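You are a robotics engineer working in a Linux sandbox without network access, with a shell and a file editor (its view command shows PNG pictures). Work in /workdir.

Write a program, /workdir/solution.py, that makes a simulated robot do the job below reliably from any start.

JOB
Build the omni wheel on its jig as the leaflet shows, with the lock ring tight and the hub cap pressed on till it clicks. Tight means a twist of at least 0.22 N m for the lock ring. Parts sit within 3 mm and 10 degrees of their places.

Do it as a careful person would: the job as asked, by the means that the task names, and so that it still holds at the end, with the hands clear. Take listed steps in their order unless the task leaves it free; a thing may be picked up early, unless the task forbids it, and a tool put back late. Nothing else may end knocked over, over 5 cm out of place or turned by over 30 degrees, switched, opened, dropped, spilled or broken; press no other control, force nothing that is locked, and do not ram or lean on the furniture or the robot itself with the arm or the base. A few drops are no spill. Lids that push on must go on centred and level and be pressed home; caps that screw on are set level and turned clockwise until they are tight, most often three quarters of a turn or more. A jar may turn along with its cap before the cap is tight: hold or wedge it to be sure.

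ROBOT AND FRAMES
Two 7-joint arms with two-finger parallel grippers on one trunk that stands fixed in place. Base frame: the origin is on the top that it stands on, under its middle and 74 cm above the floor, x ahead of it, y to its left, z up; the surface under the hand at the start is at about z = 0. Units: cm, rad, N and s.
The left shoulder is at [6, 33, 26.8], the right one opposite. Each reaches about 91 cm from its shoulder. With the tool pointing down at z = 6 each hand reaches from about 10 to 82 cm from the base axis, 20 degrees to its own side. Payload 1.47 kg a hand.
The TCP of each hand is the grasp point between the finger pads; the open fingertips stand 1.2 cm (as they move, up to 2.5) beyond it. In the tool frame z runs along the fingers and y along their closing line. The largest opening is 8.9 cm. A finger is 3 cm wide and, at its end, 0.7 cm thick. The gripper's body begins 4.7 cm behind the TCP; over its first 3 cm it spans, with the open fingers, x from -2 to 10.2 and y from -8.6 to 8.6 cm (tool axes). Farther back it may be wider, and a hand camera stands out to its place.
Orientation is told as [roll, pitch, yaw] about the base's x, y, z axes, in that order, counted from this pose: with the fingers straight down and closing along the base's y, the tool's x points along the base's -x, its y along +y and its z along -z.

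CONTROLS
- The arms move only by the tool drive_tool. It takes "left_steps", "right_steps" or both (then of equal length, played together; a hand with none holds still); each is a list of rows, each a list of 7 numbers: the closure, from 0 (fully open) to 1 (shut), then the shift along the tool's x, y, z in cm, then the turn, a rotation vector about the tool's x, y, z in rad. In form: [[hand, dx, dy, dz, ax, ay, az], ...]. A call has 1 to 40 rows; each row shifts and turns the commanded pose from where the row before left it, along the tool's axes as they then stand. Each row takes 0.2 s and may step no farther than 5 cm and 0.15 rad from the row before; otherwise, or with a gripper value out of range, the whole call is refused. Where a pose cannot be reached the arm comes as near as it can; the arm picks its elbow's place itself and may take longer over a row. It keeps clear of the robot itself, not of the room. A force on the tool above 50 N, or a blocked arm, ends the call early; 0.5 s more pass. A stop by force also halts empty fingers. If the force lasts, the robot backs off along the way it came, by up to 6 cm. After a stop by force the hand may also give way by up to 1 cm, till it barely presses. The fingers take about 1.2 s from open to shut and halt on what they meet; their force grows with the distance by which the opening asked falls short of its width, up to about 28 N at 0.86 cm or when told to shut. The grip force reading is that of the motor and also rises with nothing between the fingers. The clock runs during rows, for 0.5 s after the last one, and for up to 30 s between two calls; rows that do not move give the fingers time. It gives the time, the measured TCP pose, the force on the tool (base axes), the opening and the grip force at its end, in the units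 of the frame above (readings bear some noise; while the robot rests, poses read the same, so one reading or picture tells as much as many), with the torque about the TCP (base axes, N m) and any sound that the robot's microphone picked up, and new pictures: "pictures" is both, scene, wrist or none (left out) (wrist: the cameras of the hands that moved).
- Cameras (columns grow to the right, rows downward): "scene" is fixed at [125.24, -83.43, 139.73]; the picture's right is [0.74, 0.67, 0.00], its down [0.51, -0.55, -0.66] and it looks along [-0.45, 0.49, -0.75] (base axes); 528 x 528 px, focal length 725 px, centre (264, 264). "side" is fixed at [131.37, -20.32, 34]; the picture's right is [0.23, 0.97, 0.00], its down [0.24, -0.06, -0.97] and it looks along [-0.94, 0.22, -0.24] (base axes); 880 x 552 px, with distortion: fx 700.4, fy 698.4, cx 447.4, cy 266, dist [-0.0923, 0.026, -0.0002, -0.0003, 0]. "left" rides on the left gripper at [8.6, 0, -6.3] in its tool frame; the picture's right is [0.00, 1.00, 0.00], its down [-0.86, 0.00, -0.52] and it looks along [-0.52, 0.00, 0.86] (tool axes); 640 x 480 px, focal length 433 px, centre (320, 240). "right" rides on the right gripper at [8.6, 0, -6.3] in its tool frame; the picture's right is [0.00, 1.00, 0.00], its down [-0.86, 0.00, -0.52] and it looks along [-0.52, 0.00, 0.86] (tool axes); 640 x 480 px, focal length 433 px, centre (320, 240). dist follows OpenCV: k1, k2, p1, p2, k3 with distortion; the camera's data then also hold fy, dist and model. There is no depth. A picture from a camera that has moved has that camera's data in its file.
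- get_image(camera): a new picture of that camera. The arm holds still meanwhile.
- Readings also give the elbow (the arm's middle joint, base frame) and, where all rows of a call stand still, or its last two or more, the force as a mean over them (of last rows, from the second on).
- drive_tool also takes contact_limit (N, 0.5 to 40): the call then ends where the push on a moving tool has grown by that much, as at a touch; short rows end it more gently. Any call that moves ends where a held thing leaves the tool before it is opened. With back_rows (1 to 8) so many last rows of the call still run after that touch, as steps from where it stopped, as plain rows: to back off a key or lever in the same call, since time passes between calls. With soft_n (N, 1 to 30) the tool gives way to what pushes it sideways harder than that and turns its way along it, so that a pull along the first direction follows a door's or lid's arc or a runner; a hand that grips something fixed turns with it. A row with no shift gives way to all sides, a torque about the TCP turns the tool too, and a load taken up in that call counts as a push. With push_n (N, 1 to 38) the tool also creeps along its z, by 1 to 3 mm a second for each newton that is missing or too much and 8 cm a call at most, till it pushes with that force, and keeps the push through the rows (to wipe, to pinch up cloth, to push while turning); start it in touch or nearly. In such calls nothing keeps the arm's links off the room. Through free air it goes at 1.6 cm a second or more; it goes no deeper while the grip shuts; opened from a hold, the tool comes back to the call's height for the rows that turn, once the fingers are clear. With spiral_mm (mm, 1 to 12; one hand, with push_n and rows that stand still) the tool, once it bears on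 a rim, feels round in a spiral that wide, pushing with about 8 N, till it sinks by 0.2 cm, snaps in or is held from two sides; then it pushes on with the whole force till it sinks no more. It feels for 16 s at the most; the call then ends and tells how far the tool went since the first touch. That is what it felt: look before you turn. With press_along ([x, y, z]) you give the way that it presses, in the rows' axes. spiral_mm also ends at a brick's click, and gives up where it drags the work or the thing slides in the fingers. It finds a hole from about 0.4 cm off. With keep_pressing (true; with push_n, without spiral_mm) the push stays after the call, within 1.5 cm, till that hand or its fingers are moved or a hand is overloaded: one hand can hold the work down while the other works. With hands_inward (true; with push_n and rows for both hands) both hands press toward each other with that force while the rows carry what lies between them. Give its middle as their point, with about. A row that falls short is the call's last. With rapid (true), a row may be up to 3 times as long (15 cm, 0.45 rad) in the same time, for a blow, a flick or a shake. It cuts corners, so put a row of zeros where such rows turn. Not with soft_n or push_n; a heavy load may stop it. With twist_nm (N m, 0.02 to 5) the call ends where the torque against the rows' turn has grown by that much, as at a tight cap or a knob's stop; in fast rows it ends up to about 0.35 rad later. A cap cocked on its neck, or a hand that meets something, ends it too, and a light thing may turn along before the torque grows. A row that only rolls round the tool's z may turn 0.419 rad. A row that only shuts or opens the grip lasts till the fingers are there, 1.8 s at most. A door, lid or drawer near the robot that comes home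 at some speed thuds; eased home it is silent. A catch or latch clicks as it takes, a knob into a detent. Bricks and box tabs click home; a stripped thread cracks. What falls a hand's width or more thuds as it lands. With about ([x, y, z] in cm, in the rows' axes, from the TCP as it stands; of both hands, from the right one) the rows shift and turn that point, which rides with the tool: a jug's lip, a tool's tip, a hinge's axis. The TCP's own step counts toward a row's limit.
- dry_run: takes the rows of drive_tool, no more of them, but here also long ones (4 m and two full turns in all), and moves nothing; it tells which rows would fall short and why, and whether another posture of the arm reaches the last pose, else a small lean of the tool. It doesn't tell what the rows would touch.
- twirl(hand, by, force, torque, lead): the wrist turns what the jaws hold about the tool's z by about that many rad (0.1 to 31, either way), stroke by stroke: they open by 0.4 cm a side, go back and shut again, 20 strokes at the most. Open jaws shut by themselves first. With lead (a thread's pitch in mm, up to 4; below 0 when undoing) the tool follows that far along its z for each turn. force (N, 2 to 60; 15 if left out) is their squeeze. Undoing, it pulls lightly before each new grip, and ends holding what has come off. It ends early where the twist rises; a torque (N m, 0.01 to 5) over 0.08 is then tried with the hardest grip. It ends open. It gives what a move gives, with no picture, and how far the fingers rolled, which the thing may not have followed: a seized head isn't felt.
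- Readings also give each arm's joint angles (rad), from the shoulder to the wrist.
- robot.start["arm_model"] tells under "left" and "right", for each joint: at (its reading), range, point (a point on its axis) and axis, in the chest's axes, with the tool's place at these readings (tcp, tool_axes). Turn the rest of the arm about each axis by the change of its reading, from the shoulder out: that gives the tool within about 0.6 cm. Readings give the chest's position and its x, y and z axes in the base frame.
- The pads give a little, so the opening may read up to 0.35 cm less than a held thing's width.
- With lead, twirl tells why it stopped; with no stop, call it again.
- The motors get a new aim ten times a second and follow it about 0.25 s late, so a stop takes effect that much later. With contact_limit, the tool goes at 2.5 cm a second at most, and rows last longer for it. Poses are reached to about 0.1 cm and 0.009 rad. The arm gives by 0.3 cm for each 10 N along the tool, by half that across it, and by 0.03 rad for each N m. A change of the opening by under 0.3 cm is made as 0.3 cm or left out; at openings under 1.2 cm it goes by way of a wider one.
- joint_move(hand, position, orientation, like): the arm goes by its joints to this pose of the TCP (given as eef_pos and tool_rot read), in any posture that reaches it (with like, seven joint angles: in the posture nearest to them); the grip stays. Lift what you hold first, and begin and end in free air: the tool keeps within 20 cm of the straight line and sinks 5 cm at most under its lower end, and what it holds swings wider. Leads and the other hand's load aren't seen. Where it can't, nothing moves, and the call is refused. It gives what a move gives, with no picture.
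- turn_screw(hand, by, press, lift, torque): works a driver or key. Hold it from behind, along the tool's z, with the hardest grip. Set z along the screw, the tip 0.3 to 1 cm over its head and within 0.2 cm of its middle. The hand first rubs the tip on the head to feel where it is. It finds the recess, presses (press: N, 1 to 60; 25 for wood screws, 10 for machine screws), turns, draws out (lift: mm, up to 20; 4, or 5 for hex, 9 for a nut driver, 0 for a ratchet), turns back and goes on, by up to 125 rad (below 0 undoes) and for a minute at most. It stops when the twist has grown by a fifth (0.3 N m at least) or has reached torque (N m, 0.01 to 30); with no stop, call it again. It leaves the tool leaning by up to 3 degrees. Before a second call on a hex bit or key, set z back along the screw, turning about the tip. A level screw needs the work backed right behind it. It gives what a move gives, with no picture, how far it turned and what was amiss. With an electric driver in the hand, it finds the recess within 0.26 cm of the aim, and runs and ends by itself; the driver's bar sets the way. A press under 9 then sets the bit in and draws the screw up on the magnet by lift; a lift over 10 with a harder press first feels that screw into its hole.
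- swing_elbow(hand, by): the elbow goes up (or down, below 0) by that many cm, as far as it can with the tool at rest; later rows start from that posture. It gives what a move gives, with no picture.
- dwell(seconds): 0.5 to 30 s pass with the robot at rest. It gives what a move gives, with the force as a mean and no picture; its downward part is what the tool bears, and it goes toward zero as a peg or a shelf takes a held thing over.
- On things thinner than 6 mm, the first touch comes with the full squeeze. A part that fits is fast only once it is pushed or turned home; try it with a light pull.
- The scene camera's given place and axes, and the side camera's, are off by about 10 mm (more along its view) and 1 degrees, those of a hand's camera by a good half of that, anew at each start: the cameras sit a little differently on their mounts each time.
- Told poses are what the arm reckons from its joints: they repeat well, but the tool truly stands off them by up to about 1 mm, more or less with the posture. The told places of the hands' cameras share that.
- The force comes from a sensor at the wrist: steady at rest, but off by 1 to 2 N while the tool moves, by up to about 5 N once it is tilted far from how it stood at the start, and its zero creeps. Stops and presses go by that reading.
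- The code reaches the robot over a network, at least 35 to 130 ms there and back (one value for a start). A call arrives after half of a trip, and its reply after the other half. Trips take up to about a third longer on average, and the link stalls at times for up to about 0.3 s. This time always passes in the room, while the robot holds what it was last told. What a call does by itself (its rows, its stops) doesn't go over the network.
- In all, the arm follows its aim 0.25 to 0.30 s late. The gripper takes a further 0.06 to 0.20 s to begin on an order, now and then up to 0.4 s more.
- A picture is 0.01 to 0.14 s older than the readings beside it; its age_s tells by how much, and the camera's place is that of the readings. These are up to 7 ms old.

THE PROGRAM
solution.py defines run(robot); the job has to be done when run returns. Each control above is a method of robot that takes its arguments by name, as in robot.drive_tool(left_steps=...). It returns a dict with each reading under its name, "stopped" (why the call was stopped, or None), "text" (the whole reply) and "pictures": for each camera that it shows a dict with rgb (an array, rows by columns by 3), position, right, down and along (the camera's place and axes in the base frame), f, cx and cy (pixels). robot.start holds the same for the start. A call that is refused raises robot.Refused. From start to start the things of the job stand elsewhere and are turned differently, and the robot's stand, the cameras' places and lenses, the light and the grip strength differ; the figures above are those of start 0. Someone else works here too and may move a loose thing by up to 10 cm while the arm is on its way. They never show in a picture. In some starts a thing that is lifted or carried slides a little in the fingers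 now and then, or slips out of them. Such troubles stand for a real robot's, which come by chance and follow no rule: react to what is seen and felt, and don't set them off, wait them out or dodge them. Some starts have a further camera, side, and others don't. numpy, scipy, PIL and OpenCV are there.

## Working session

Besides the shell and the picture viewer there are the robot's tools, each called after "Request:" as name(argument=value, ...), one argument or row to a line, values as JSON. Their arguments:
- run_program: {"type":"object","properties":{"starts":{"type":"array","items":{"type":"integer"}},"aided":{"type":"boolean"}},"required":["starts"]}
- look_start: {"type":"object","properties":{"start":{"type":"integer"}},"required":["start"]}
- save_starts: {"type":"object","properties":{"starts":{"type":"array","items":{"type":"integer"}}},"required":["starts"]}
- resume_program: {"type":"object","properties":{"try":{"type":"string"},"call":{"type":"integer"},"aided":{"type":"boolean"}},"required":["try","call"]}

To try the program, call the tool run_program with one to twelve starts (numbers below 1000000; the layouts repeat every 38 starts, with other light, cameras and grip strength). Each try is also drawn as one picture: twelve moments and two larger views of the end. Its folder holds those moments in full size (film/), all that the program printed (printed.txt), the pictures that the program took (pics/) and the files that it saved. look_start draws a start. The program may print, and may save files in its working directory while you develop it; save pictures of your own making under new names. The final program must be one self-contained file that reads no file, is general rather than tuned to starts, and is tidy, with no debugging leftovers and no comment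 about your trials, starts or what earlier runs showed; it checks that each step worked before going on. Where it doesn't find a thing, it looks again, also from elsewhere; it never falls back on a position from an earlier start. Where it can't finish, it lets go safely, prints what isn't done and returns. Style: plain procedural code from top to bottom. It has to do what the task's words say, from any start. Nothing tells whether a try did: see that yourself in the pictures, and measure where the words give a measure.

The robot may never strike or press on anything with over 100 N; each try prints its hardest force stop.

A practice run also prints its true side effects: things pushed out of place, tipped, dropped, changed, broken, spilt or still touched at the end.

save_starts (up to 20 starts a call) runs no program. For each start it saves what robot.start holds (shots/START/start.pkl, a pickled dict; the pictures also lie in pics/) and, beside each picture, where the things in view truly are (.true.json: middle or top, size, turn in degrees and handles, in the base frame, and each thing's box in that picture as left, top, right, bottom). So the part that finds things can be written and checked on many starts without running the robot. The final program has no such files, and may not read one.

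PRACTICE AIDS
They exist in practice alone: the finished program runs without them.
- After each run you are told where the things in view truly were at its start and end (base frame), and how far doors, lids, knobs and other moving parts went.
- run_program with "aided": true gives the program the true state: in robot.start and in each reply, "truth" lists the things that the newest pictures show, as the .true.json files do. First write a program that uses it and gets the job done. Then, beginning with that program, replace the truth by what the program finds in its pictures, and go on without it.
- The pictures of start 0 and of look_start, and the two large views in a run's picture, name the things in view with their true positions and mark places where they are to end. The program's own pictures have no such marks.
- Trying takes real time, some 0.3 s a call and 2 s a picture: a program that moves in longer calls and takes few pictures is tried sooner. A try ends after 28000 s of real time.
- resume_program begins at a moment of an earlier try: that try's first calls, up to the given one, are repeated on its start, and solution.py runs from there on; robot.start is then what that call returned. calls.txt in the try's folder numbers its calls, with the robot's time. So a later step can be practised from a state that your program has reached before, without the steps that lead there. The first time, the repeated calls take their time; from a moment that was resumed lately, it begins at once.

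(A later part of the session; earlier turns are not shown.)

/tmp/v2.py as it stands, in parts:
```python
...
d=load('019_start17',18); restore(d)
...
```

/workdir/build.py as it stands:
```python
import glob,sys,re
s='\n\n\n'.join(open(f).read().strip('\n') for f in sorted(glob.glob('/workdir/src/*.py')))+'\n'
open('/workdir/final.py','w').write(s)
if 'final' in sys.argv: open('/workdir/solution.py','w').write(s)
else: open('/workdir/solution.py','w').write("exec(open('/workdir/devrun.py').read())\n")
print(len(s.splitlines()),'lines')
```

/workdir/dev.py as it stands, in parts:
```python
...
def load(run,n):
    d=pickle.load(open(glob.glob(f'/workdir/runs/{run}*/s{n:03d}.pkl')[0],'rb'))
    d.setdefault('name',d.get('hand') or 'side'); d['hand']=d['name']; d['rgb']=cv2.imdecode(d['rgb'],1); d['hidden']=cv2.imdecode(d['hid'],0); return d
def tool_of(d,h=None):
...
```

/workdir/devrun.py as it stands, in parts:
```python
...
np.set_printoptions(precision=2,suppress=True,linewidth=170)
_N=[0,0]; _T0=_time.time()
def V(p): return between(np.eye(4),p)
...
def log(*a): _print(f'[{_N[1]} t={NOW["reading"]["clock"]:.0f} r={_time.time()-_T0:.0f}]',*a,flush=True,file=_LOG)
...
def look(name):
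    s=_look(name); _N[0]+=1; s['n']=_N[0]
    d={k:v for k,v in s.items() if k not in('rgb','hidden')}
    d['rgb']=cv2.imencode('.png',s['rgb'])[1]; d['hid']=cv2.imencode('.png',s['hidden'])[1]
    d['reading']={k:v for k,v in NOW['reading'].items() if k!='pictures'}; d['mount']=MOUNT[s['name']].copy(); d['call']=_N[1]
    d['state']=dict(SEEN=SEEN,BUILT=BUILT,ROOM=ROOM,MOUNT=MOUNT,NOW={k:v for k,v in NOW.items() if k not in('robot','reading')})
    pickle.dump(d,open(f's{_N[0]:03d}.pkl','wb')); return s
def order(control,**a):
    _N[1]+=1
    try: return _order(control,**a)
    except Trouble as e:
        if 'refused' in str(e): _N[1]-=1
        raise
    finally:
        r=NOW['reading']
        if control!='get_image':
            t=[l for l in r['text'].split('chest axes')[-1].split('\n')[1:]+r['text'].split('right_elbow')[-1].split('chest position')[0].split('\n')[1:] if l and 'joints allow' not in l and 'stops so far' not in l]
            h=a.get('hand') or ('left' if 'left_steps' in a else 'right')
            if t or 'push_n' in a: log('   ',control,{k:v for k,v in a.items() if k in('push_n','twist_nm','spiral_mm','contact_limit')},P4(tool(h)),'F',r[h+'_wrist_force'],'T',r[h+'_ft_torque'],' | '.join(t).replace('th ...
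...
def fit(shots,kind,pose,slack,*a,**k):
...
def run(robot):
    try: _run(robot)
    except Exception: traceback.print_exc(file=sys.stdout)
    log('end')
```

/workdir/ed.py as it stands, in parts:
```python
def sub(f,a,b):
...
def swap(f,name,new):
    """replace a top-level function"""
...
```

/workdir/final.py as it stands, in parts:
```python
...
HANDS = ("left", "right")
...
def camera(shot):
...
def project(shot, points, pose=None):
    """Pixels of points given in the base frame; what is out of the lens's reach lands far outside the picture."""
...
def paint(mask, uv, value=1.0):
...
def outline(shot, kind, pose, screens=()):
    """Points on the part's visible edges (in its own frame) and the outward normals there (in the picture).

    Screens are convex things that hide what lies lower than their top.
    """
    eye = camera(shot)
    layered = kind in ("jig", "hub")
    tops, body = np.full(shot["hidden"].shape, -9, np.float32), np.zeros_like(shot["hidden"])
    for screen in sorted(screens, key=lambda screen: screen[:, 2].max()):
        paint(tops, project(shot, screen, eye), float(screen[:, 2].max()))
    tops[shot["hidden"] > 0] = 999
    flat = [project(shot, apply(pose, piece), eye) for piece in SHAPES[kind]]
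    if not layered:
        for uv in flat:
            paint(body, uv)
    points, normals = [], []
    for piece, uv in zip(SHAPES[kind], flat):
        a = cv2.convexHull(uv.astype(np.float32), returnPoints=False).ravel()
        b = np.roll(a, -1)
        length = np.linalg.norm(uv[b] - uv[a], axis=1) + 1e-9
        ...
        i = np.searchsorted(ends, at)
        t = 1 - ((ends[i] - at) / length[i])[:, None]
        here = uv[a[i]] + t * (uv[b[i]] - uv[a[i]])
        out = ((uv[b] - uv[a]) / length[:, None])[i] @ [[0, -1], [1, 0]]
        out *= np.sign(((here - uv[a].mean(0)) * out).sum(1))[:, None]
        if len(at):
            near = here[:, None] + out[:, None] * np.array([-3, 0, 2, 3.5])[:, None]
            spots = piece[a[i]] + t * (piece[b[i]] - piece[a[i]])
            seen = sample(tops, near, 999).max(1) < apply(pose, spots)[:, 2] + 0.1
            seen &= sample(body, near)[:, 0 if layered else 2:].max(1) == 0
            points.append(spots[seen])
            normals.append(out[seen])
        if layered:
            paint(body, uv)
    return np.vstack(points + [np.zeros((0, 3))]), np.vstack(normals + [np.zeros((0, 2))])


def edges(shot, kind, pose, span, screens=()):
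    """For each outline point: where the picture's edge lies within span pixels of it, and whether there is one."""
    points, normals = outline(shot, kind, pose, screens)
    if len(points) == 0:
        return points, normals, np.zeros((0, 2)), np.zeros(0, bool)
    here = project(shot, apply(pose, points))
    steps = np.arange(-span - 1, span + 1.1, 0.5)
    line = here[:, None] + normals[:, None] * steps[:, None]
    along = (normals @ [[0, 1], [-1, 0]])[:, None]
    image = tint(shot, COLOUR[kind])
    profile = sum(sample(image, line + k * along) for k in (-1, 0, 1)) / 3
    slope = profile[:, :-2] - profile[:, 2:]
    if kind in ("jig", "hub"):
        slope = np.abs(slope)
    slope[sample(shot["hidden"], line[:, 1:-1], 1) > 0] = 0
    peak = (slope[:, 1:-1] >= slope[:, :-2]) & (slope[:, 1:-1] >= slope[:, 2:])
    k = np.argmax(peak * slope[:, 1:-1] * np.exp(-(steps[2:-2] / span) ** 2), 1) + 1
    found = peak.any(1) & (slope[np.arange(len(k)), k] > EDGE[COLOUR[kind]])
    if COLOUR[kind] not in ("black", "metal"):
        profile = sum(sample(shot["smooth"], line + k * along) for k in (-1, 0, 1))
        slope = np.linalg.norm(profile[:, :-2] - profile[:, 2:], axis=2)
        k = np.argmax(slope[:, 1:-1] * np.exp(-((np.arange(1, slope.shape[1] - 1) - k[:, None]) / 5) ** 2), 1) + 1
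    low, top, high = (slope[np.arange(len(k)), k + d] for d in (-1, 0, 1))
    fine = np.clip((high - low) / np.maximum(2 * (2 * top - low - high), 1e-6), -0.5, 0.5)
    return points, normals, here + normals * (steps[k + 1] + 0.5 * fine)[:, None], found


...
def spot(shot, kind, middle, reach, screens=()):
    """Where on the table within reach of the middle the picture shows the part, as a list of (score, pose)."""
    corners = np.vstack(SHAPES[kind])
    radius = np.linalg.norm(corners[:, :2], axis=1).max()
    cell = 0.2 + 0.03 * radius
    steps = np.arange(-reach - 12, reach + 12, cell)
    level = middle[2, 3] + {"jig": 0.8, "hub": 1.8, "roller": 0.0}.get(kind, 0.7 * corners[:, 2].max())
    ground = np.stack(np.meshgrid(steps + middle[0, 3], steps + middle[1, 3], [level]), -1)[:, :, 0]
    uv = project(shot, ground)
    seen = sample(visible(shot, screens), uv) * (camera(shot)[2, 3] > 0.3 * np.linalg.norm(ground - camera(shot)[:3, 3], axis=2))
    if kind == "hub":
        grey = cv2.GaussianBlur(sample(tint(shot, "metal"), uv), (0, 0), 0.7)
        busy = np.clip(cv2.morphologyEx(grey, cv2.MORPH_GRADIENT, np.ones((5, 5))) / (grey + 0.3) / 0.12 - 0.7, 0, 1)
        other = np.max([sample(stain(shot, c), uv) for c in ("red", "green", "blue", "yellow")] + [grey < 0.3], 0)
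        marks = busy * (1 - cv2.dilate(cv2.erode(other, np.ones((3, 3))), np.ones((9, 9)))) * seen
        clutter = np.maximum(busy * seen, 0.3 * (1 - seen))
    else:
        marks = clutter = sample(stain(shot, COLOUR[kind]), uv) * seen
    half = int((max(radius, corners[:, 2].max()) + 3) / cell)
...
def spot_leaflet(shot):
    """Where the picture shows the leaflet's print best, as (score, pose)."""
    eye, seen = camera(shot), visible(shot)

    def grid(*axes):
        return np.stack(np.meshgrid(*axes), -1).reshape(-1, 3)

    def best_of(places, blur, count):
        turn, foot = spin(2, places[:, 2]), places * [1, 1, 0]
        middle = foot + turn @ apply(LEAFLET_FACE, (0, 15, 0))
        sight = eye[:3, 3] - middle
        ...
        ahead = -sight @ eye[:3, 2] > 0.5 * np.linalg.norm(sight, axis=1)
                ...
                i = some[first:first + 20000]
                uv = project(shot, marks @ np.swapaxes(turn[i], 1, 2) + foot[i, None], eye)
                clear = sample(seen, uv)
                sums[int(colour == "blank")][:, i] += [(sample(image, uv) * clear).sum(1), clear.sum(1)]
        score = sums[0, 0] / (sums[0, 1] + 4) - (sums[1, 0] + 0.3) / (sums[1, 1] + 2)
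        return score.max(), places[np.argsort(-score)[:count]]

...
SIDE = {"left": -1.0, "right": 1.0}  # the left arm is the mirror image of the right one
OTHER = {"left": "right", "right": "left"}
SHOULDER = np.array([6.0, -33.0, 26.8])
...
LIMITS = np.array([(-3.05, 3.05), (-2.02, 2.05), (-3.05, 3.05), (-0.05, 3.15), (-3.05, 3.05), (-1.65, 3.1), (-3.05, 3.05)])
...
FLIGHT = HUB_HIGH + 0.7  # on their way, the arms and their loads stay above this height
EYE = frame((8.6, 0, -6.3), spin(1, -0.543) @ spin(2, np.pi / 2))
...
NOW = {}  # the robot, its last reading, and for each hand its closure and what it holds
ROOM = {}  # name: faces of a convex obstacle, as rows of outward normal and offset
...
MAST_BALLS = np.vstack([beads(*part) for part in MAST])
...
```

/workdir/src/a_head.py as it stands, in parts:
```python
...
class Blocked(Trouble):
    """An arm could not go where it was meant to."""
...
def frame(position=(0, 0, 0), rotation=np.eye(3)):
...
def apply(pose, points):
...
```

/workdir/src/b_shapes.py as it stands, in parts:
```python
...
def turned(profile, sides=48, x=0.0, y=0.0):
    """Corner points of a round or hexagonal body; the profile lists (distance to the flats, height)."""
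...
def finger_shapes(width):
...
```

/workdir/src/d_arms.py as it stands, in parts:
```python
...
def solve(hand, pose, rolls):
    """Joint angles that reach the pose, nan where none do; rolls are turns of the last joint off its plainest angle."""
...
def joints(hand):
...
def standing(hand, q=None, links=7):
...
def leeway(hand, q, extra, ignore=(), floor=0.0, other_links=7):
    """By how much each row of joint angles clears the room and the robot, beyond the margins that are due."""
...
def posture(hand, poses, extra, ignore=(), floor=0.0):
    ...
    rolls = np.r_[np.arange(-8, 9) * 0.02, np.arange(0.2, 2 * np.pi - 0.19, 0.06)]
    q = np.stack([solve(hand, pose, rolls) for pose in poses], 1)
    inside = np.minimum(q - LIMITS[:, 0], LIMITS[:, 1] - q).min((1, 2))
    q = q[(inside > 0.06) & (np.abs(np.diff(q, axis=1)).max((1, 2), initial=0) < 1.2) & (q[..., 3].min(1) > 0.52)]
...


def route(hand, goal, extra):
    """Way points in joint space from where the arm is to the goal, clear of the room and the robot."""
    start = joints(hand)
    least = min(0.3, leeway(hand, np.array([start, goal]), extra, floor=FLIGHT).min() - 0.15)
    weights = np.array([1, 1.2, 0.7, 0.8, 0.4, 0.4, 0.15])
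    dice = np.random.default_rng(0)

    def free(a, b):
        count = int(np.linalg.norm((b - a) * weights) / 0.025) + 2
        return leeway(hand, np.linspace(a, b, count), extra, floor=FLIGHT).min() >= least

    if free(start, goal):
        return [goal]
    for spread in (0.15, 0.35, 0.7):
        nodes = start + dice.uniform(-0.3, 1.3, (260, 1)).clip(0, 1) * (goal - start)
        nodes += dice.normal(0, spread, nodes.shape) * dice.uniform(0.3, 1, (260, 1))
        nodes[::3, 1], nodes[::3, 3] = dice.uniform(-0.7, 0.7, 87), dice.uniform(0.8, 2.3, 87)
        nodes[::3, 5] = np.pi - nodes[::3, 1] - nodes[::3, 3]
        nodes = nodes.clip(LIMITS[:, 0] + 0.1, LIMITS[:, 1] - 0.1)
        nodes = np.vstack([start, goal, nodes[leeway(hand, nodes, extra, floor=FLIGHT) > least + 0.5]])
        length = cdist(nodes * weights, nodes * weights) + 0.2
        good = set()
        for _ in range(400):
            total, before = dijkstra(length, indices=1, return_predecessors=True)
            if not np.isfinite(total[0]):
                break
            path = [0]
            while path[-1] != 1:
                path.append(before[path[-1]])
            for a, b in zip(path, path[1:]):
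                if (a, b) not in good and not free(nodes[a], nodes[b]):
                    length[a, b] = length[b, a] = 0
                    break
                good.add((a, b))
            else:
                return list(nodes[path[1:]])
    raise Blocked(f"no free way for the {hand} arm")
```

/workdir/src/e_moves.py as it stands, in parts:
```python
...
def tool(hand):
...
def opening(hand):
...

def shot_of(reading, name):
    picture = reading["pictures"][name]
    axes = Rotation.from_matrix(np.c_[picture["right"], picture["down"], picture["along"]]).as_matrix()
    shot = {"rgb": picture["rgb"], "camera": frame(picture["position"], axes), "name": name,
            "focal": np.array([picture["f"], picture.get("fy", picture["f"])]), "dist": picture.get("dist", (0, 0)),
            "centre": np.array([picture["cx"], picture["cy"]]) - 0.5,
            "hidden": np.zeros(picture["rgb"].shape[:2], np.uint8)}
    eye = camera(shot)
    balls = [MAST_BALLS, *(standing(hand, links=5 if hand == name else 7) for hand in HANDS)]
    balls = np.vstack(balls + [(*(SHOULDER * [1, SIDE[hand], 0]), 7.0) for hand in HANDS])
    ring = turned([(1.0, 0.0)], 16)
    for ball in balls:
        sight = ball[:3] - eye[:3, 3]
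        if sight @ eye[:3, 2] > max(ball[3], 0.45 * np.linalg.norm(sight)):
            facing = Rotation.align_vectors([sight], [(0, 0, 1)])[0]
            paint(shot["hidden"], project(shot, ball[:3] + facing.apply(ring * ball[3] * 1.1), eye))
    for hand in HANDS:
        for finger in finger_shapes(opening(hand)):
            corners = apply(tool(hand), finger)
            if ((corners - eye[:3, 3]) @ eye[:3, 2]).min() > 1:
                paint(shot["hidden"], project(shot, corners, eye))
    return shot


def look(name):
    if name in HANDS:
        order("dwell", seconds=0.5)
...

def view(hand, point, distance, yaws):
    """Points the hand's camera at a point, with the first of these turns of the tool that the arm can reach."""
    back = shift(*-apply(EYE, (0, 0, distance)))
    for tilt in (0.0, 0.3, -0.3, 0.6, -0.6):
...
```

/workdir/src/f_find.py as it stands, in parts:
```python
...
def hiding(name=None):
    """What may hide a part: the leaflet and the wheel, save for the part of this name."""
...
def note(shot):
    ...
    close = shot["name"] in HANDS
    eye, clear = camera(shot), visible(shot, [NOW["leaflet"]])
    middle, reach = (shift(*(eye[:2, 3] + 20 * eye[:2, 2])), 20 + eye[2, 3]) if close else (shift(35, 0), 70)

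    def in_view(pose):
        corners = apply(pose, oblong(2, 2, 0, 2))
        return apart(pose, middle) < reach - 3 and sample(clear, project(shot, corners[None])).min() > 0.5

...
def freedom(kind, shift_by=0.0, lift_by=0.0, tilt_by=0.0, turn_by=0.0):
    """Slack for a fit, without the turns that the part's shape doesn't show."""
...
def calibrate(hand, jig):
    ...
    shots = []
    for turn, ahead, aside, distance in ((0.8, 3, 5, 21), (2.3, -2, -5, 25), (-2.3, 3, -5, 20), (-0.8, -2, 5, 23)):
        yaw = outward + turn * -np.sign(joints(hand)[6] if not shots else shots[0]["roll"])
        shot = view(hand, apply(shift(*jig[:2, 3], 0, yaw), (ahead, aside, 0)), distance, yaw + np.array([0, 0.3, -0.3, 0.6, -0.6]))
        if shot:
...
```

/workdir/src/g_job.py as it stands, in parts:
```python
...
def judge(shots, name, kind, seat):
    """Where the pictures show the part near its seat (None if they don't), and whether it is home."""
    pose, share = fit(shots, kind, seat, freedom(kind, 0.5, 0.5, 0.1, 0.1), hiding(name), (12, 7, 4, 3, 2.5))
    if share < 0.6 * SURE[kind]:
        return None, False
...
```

View /tmp/a.png

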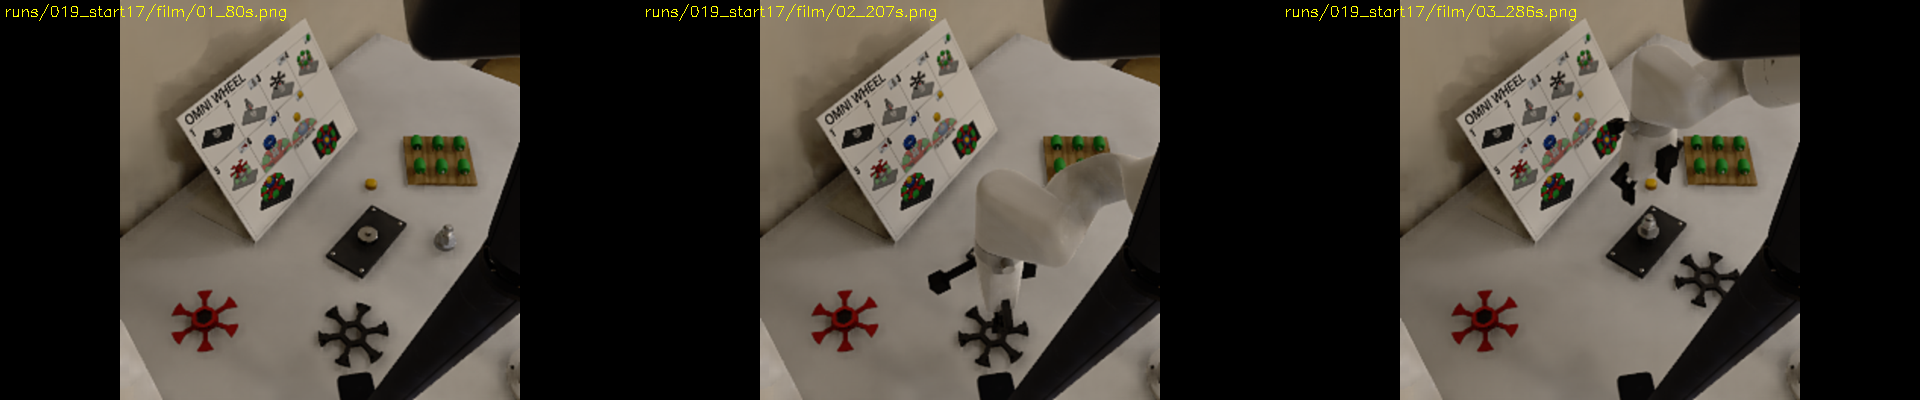

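```bash
cd /workdir && cat > /tmp/e1.py <<'E'
from ed import *
# depth-aware mask
sub('c','''    tops, body = np.full(shot["hidden"].shape, -9, np.float32), np.zeros_like(shot["hidden"])
''','''    tops, body = np.full(shot["depth"].shape, -9, np.float32), np.zeros_like(shot["depth"])
''')
sub('c','''    tops[shot["hidden"] > 0] = 999
''','')
sub('c','''            seen = sample(tops, near, 999).max(1) < apply(pose, spots)[:, 2] + 0.1
''','''            seen = sample(tops, near).max(1) < apply(pose, spots)[:, 2] + 0.1
            seen &= sample(shot["depth"], near).min(1) > distance(shot, apply(pose, spots))
''')
sub('c','''    slope[sample(shot["hidden"], line[:, 1:-1], 1) > 0] = 0
''','''    slope[sample(shot["depth"], line[:, 1:-1]) < distance(shot, apply(pose, points))[:, None]] = 0
''')
swap('c','sample','''
def distance(shot, points):
    return np.minimum(np.linalg.norm(points - shot["camera"][:3, 3], axis=-1), 254)


def sample(image, uv):
    uv = np.clip(uv, -999, 9999).astype(np.float32)
    return cv2.remap(image, uv[..., 0], uv[..., 1], cv2.INTER_LINEAR, borderValue=0)
''')
swap('c','visible','''
def visible(shot, points, screens=()):
    """1 for the points that are in the picture and neither behind the robot nor in line with a screen, else 0."""
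    depth = shot["depth"].copy()
    eye = camera(shot)
    for screen in screens:
        if ((screen - eye[:3, 3]) @ eye[:3, 2]).max() > 1:
            paint(depth, project(shot, screen, eye), 0)
    return (sample(depth, project(shot, points, eye)) > distance(shot, points)).astype(np.float32)
''')
sub('c','''    seen = sample(visible(shot, screens), uv) * (camera(shot)[2, 3] > 0.3 * np.linalg.norm(ground - camera(shot)[:3, 3], axis=2))
''','''    seen = visible(shot, ground, screens) * (camera(shot)[2, 3] > 0.3 * distance(shot, ground))
''')
sub('c','''    eye, seen = camera(shot), visible(shot)
''','''    eye = camera(shot)
''')
sub('c','''                uv = project(shot, marks @ np.swapaxes(turn[i], 1, 2) + foot[i, None], eye)
                clear = sample(seen, uv)
                sums[int(colour == "blank")][:, i] += [(sample(image, uv) * clear).sum(1), clear.sum(1)]
''','''                points = marks @ np.swapaxes(turn[i], 1, 2) + foot[i, None]
                clear = visible(shot, points)
                sums[int(colour == "blank")][:, i] += [(sample(image, project(shot, points, eye)) * clear).sum(1), clear.sum(1)]
''')
sub('f','''    eye, clear = camera(shot), visible(shot, [NOW["leaflet"]])
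''','''    eye = camera(shot)
''')
sub('f','''sample(clear, project(shot, corners[None])).min() > 0.5''','''visible(shot, corners[None], [NOW["leaflet"]]).all()''')
swap('e','shot_of','''
def shot_of(reading, name):
    """A picture with its camera's data; "depth" tells how far off the robot itself is at each pixel."""
    picture = reading["pictures"][name]
    axes = Rotation.from_matrix(np.c_[picture["right"], picture["down"], picture["along"]]).as_matrix()
    shot = {"rgb": picture["rgb"], "camera": frame(picture["position"], axes), "name": name,
            "focal": np.array([picture["f"], picture.get("fy", picture["f"])]), "dist": picture.get("dist", (0, 0)),
            "centre": np.array([picture["cx"], picture["cy"]]) - 0.5,
            "depth": np.full(picture["rgb"].shape[:2], 255, np.uint8)}
    eye = camera(shot)
    balls = [MAST_BALLS, *(standing(hand, links=5 if hand == name else 7) for hand in HANDS)]
    balls = np.vstack(balls + [(*(SHOULDER * [1, SIDE[hand], 0]), 7.0) for hand in HANDS])
    ring = turned([(1.0, 0.0)], 16)
    for ball in balls[np.argsort(-distance(shot, balls[:, :3]))]:
        sight = ball[:3] - eye[:3, 3]
        if sight @ eye[:3, 2] > max(ball[3], 0.45 * np.linalg.norm(sight)):
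            facing = Rotation.align_vectors([sight], [(0, 0, 1)])[0]
            rim = project(shot, ball[:3] + facing.apply(ring * ball[3] * 1.1), eye)
            paint(shot["depth"], rim, int(distance(shot, ball[:3])) - 1)
    for hand in HANDS:
        for finger in finger_shapes(opening(hand)):
            corners = apply(tool(hand), finger)
            if ((corners - eye[:3, 3]) @ eye[:3, 2]).min() > 1:
                paint(shot["depth"], project(shot, corners, eye), 0)
    return shot
''')
# posture continuity
sub('d','''    q = np.stack([solve(hand, pose, rolls) for pose in poses], 1)
    inside''','''    q = [solve(hand, poses[0], rolls)]
    for pose in poses[1:]:
        same = solve(hand, pose, rolls)
        twin = same.reshape(2, 2, -1, 7)[:, ::-1].reshape(-1, 7)  # the upper arm may lean through the upright on the way
        q.append(np.where((np.abs(twin - q[-1]).sum(1) < np.abs(same - q[-1]).sum(1))[:, None], twin, same))
    q = np.stack(q, 1)
    inside''')
swap('d','route','''
def route(hand, goal, extra):
    """Way points in joint space from where the arm is to the goal, as well clear of the room and the robot as may be."""
    start = joints(hand)
    ends = np.array([start, goal])
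    at_ends = leeway(hand, ends, extra, floor=FLIGHT)
    weights = np.array([1, 1.2, 0.7, 0.8, 0.4, 0.4, 0.15])
    dice = np.random.default_rng(0)

    def spare(q, margin):
        due = np.minimum((at_ends - 0.2 + 4 * cdist(q * weights, ends * weights)).min(1), margin)
        return leeway(hand, q, extra, floor=FLIGHT) - due

    def free(a, b, margin):
        return spare(np.linspace(a, b, int(np.linalg.norm((b - a) * weights) / 0.025) + 2), margin).min() >= 0

    for spread, margin in ((0.15, 2.0), (0.35, 1.2), (0.7, min(0.3, at_ends.min() - 0.15))):
        if free(start, goal, margin):
            return [goal]
        nodes = start + dice.uniform(-0.3, 1.3, (260, 1)).clip(0, 1) * (goal - start)
        nodes += dice.normal(0, spread, nodes.shape) * dice.uniform(0.3, 1, (260, 1))
        nodes[::3, 1], nodes[::3, 3] = dice.uniform(-0.7, 0.7, 87), dice.uniform(0.8, 2.3, 87)
        nodes[::3, 5] = np.pi - nodes[::3, 1] - nodes[::3, 3]
        nodes = nodes.clip(LIMITS[:, 0] + 0.1, LIMITS[:, 1] - 0.1)
        nodes = np.vstack([ends, nodes[spare(nodes, margin) > 0.5]])
        length = cdist(nodes * weights, nodes * weights) + 0.2
        good = set()
        for _ in range(400):
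            total, before = dijkstra(length, indices=1, return_predecessors=True)
            if not np.isfinite(total[0]):
                break
            path = [0]
            while path[-1] != 1:
                path.append(before[path[-1]])
            for a, b in zip(path, path[1:]):
                if (a, b) not in good and not free(nodes[a], nodes[b], margin):
                    length[a, b] = length[b, a] = 0
                    break
                good.add((a, b))
            else:
                return list(nodes[path[1:]])
    raise Blocked(f"no free way for the {hand} arm")
''')
sub('g','''    pose, share = fit(shots, kind, seat, freedom(kind, 0.5, 0.5, 0.1, 0.1), hiding(name), (12, 7, 4, 3, 2.5))
''','''    slack = freedom(kind, 0.5, 0.5, 0.1 * (kind != "hub cap"), 0.1)  # the cap is too round to show a lean
    pose, share = fit(shots, kind, seat, slack, hiding(name), (12, 7, 4, 3, 2.5))
''')
sub('devrun.py',"if k not in('rgb','hidden')}","if k not in('rgb','depth')}")
sub('devrun.py',"d['hid']=cv2.imencode('.png',s['hidden'])[1]","d['hid']=cv2.imencode('.png',s['depth'])[1]")
sub('dev.py',"d['hidden']=cv2.imdecode(d['hid'],0); return d","d['depth']=cv2.imdecode(d['hid'],0)\n    if d['depth'].max()<=1: d['depth']=(1-d['depth'])*255\n    return d")
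sub('devrun.py','''    _N[1]+=1
    try: return _order(control,**a)
    except Trouble as e:
        if 'refused' in str(e): _N[1]-=1
''','''    _N[1]+=1
    if control=='joint_move':
        h=a['hand']; rec=dict(n=_N[1],hand=h,q0=joints(h),q1=np.array(a['like']),other=joints(OTHER[h]),w=opening(h),load=NOW[h]['load'],room=dict(ROOM),ok=True); _JM.append(rec)
    try: return _order(control,**a)
    except Trouble as e:
        if 'refused' in str(e):
            _N[1]-=1
            if control=='joint_move': rec['ok']=False; log('refused',h,rec['q0'],rec['q1'],rec['other'])
''')
sub('devrun.py',"_N=[0,0];","_JM=[]; _N=[0,0];")
sub('devrun.py',"    log('end')","    log('end'); pickle.dump(_JM,open('jm.pkl','wb'))")
E
PYTHONPATH=. python3 /tmp/e1.py && python3 build.py && python3 lint.py | head; grep -n "hidden\|sample(.*, [0-9]*)" src/*.py; python3 fake.py; python3 /tmp/v2.py
```

```text
1422 lines
shadows count in beads
shadows tool in solve
shadows order in posture
shadows count in rows_to
shadows distance in calibrate
unused {'beads'}
long lines 10
src/c_vision.py:102:    profile = sum(sample(image, line + k * along) for k in (-1, 0, 1)) / 3
src/c_vision.py:111:        profile = sum(sample(shot["smooth"], line + k * along) for k in (-1, 0, 1))
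src/c_vision.py:212:        grey = cv2.GaussianBlur(sample(tint(shot, "metal"), uv), (0, 0), 0.7)
src/c_vision.py:214:        other = np.max([sample(stain(shot, c), uv) for c in ("red", "green", "blue", "yellow")] + [grey < 0.3], 0)
first call joint_move 21.45250391960144
jig [(np.float64(0.72), array([ 33., -50.])), (np.float64(0.55), array([ 24., -15.])), (np.float64(0.54), array([ 24., -10.]))]
hub [(np.float64(1.86), array([ 41., -13.]))]
grooved plate [(np.float64(0.8), array([22., -9.])), (np.float64(0.81), array([ 26., -12.])), (np.float64(0.59), array([53.,  6.])), (np.float64(0.53), array([ 33., -48.]))]
cover plate [(np.float64(0.88), array([16., 14.]))]
roller [(np.float64(1.96), array([75.,  2.])), (np.float64(1.94), array([75.,  8.])), (np.float64(1.94), array([67., 12.])), (np.float64(1.93), array([67.,  7.])), (np.float64(1.91), array([75., 13.])), (np.float64(1.7), array([66.,  3.])), (np.float64(0.77), array([72.,  6.]))]
lock ring [(np.float64(0.84), array([31.,  6.])), (np.float64(0.93), array([34.,  3.]))]
hub cap [(np.float64(1.65), array([ 71., -20.])), (np.float64(0.46), array([ 20., -42.])), (np.float64(0.52), array([69.,  2.])), (np.float64(0.47), array([75., 11.])), (np.float64(0.46), array([ 59., -43.]))]
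board [(np.float64(1.73), array([71.,  7.])), (np.float64(1.64), array([ 60., -49.])), (np.float64(0.49), array([ 81., -48.])), (np.float64(0.62), array([ 47., -50.]))]
[[ -0.631  -0.776  -0.    -57.899]] [[ 41.  13.   0.]
 [ 51.  24.  28.]
 [ 54.  28.   0.]
 [ 75. -15.   0.]
 [ 85.  -4.  28.]
 [ 88.   1.   0.]]
{'leaflet': array([14.7, 12.7, 10.7]), 'wall': array([32.8, 32.8, 32.8])}
[[ 0.606  2.519 -3.14   2.38  -3.142  3.005 -2.275]
 [ 0.579  2.519  3.128  2.38  -3.077  3.004 -2.225]
 [ 0.633  2.519 -3.125  2.38   3.077  3.004 -2.325]] {'leaflet': array([14.7, 14.7, 14.7]), 'wall': array([32.8, 32.8, 32.8])}
[array([ 0.618, -0.066, -0.013,  2.38 , -0.   ,  0.829, -2.275])]
{'leaflet': array([27.3, 25.5, 23.4, 21.4, 19.4, 17. , 14.7]), 'wall': array([46.1, 45.1, 43.5, 40.4, 37.6, 35.1, 32.8])}
['(28.36 -20.08 11.12 y90.1 t0.2)', '(30.30 -18.49 12.16 y102.6 t0.1)', '(32.26 -16.83 13.01 y115.1 t0.1)', '(34.23 -15.09 13.63 y127.6 t0.1)', '(36.18 -13.28 14.04 y140.1 t0.1)', '(38.11 -11.41 14.24 y152.5 t0.1)', '(39.99 -9.49 14.21 y165.0 t0.1)']
[6.605 4.134 2.491 3.118 3.53  3.725 3.7  ]
```

```bash
cd /workdir && cat > /tmp/e2.py <<'E'
from ed import *
sub('build.py','''else: open('/workdir/solution.py','w').write("exec(open('/workdir/devrun.py').read())\\n")''','''else:
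    import shutil,time
    d='/workdir/snap/%d'%time.time(); shutil.copytree('/workdir/src',d); shutil.copy('/workdir/devrun.py',d+'/devrun.txt')
    extra=open(sys.argv[1]).read() if len(sys.argv)>1 else ''
    open('/workdir/solution.py','w').write(f"SRC={d!r}\\nexec(open(SRC+'/devrun.txt').read())\\n"+extra)''')
sub('f','''    for turn, ahead, aside, distance in''','''    for turn, ahead, aside, far in''')
sub('f','''(ahead, aside, 0)), distance, yaw''','''(ahead, aside, 0)), far, yaw''')
sub('e','''def view(hand, point, distance, yaws):''','''def view(hand, point, far, yaws):''')
sub('e','''apply(EYE, (0, 0, distance))''','''apply(EYE, (0, 0, far))''')
E
PYTHONPATH=. python3 /tmp/e2.py && python3 build.py && cat solution.py
```

```text
1422 lines
SRC='/workdir/snap/1798169268'
exec(open(SRC+'/devrun.txt').read())
```

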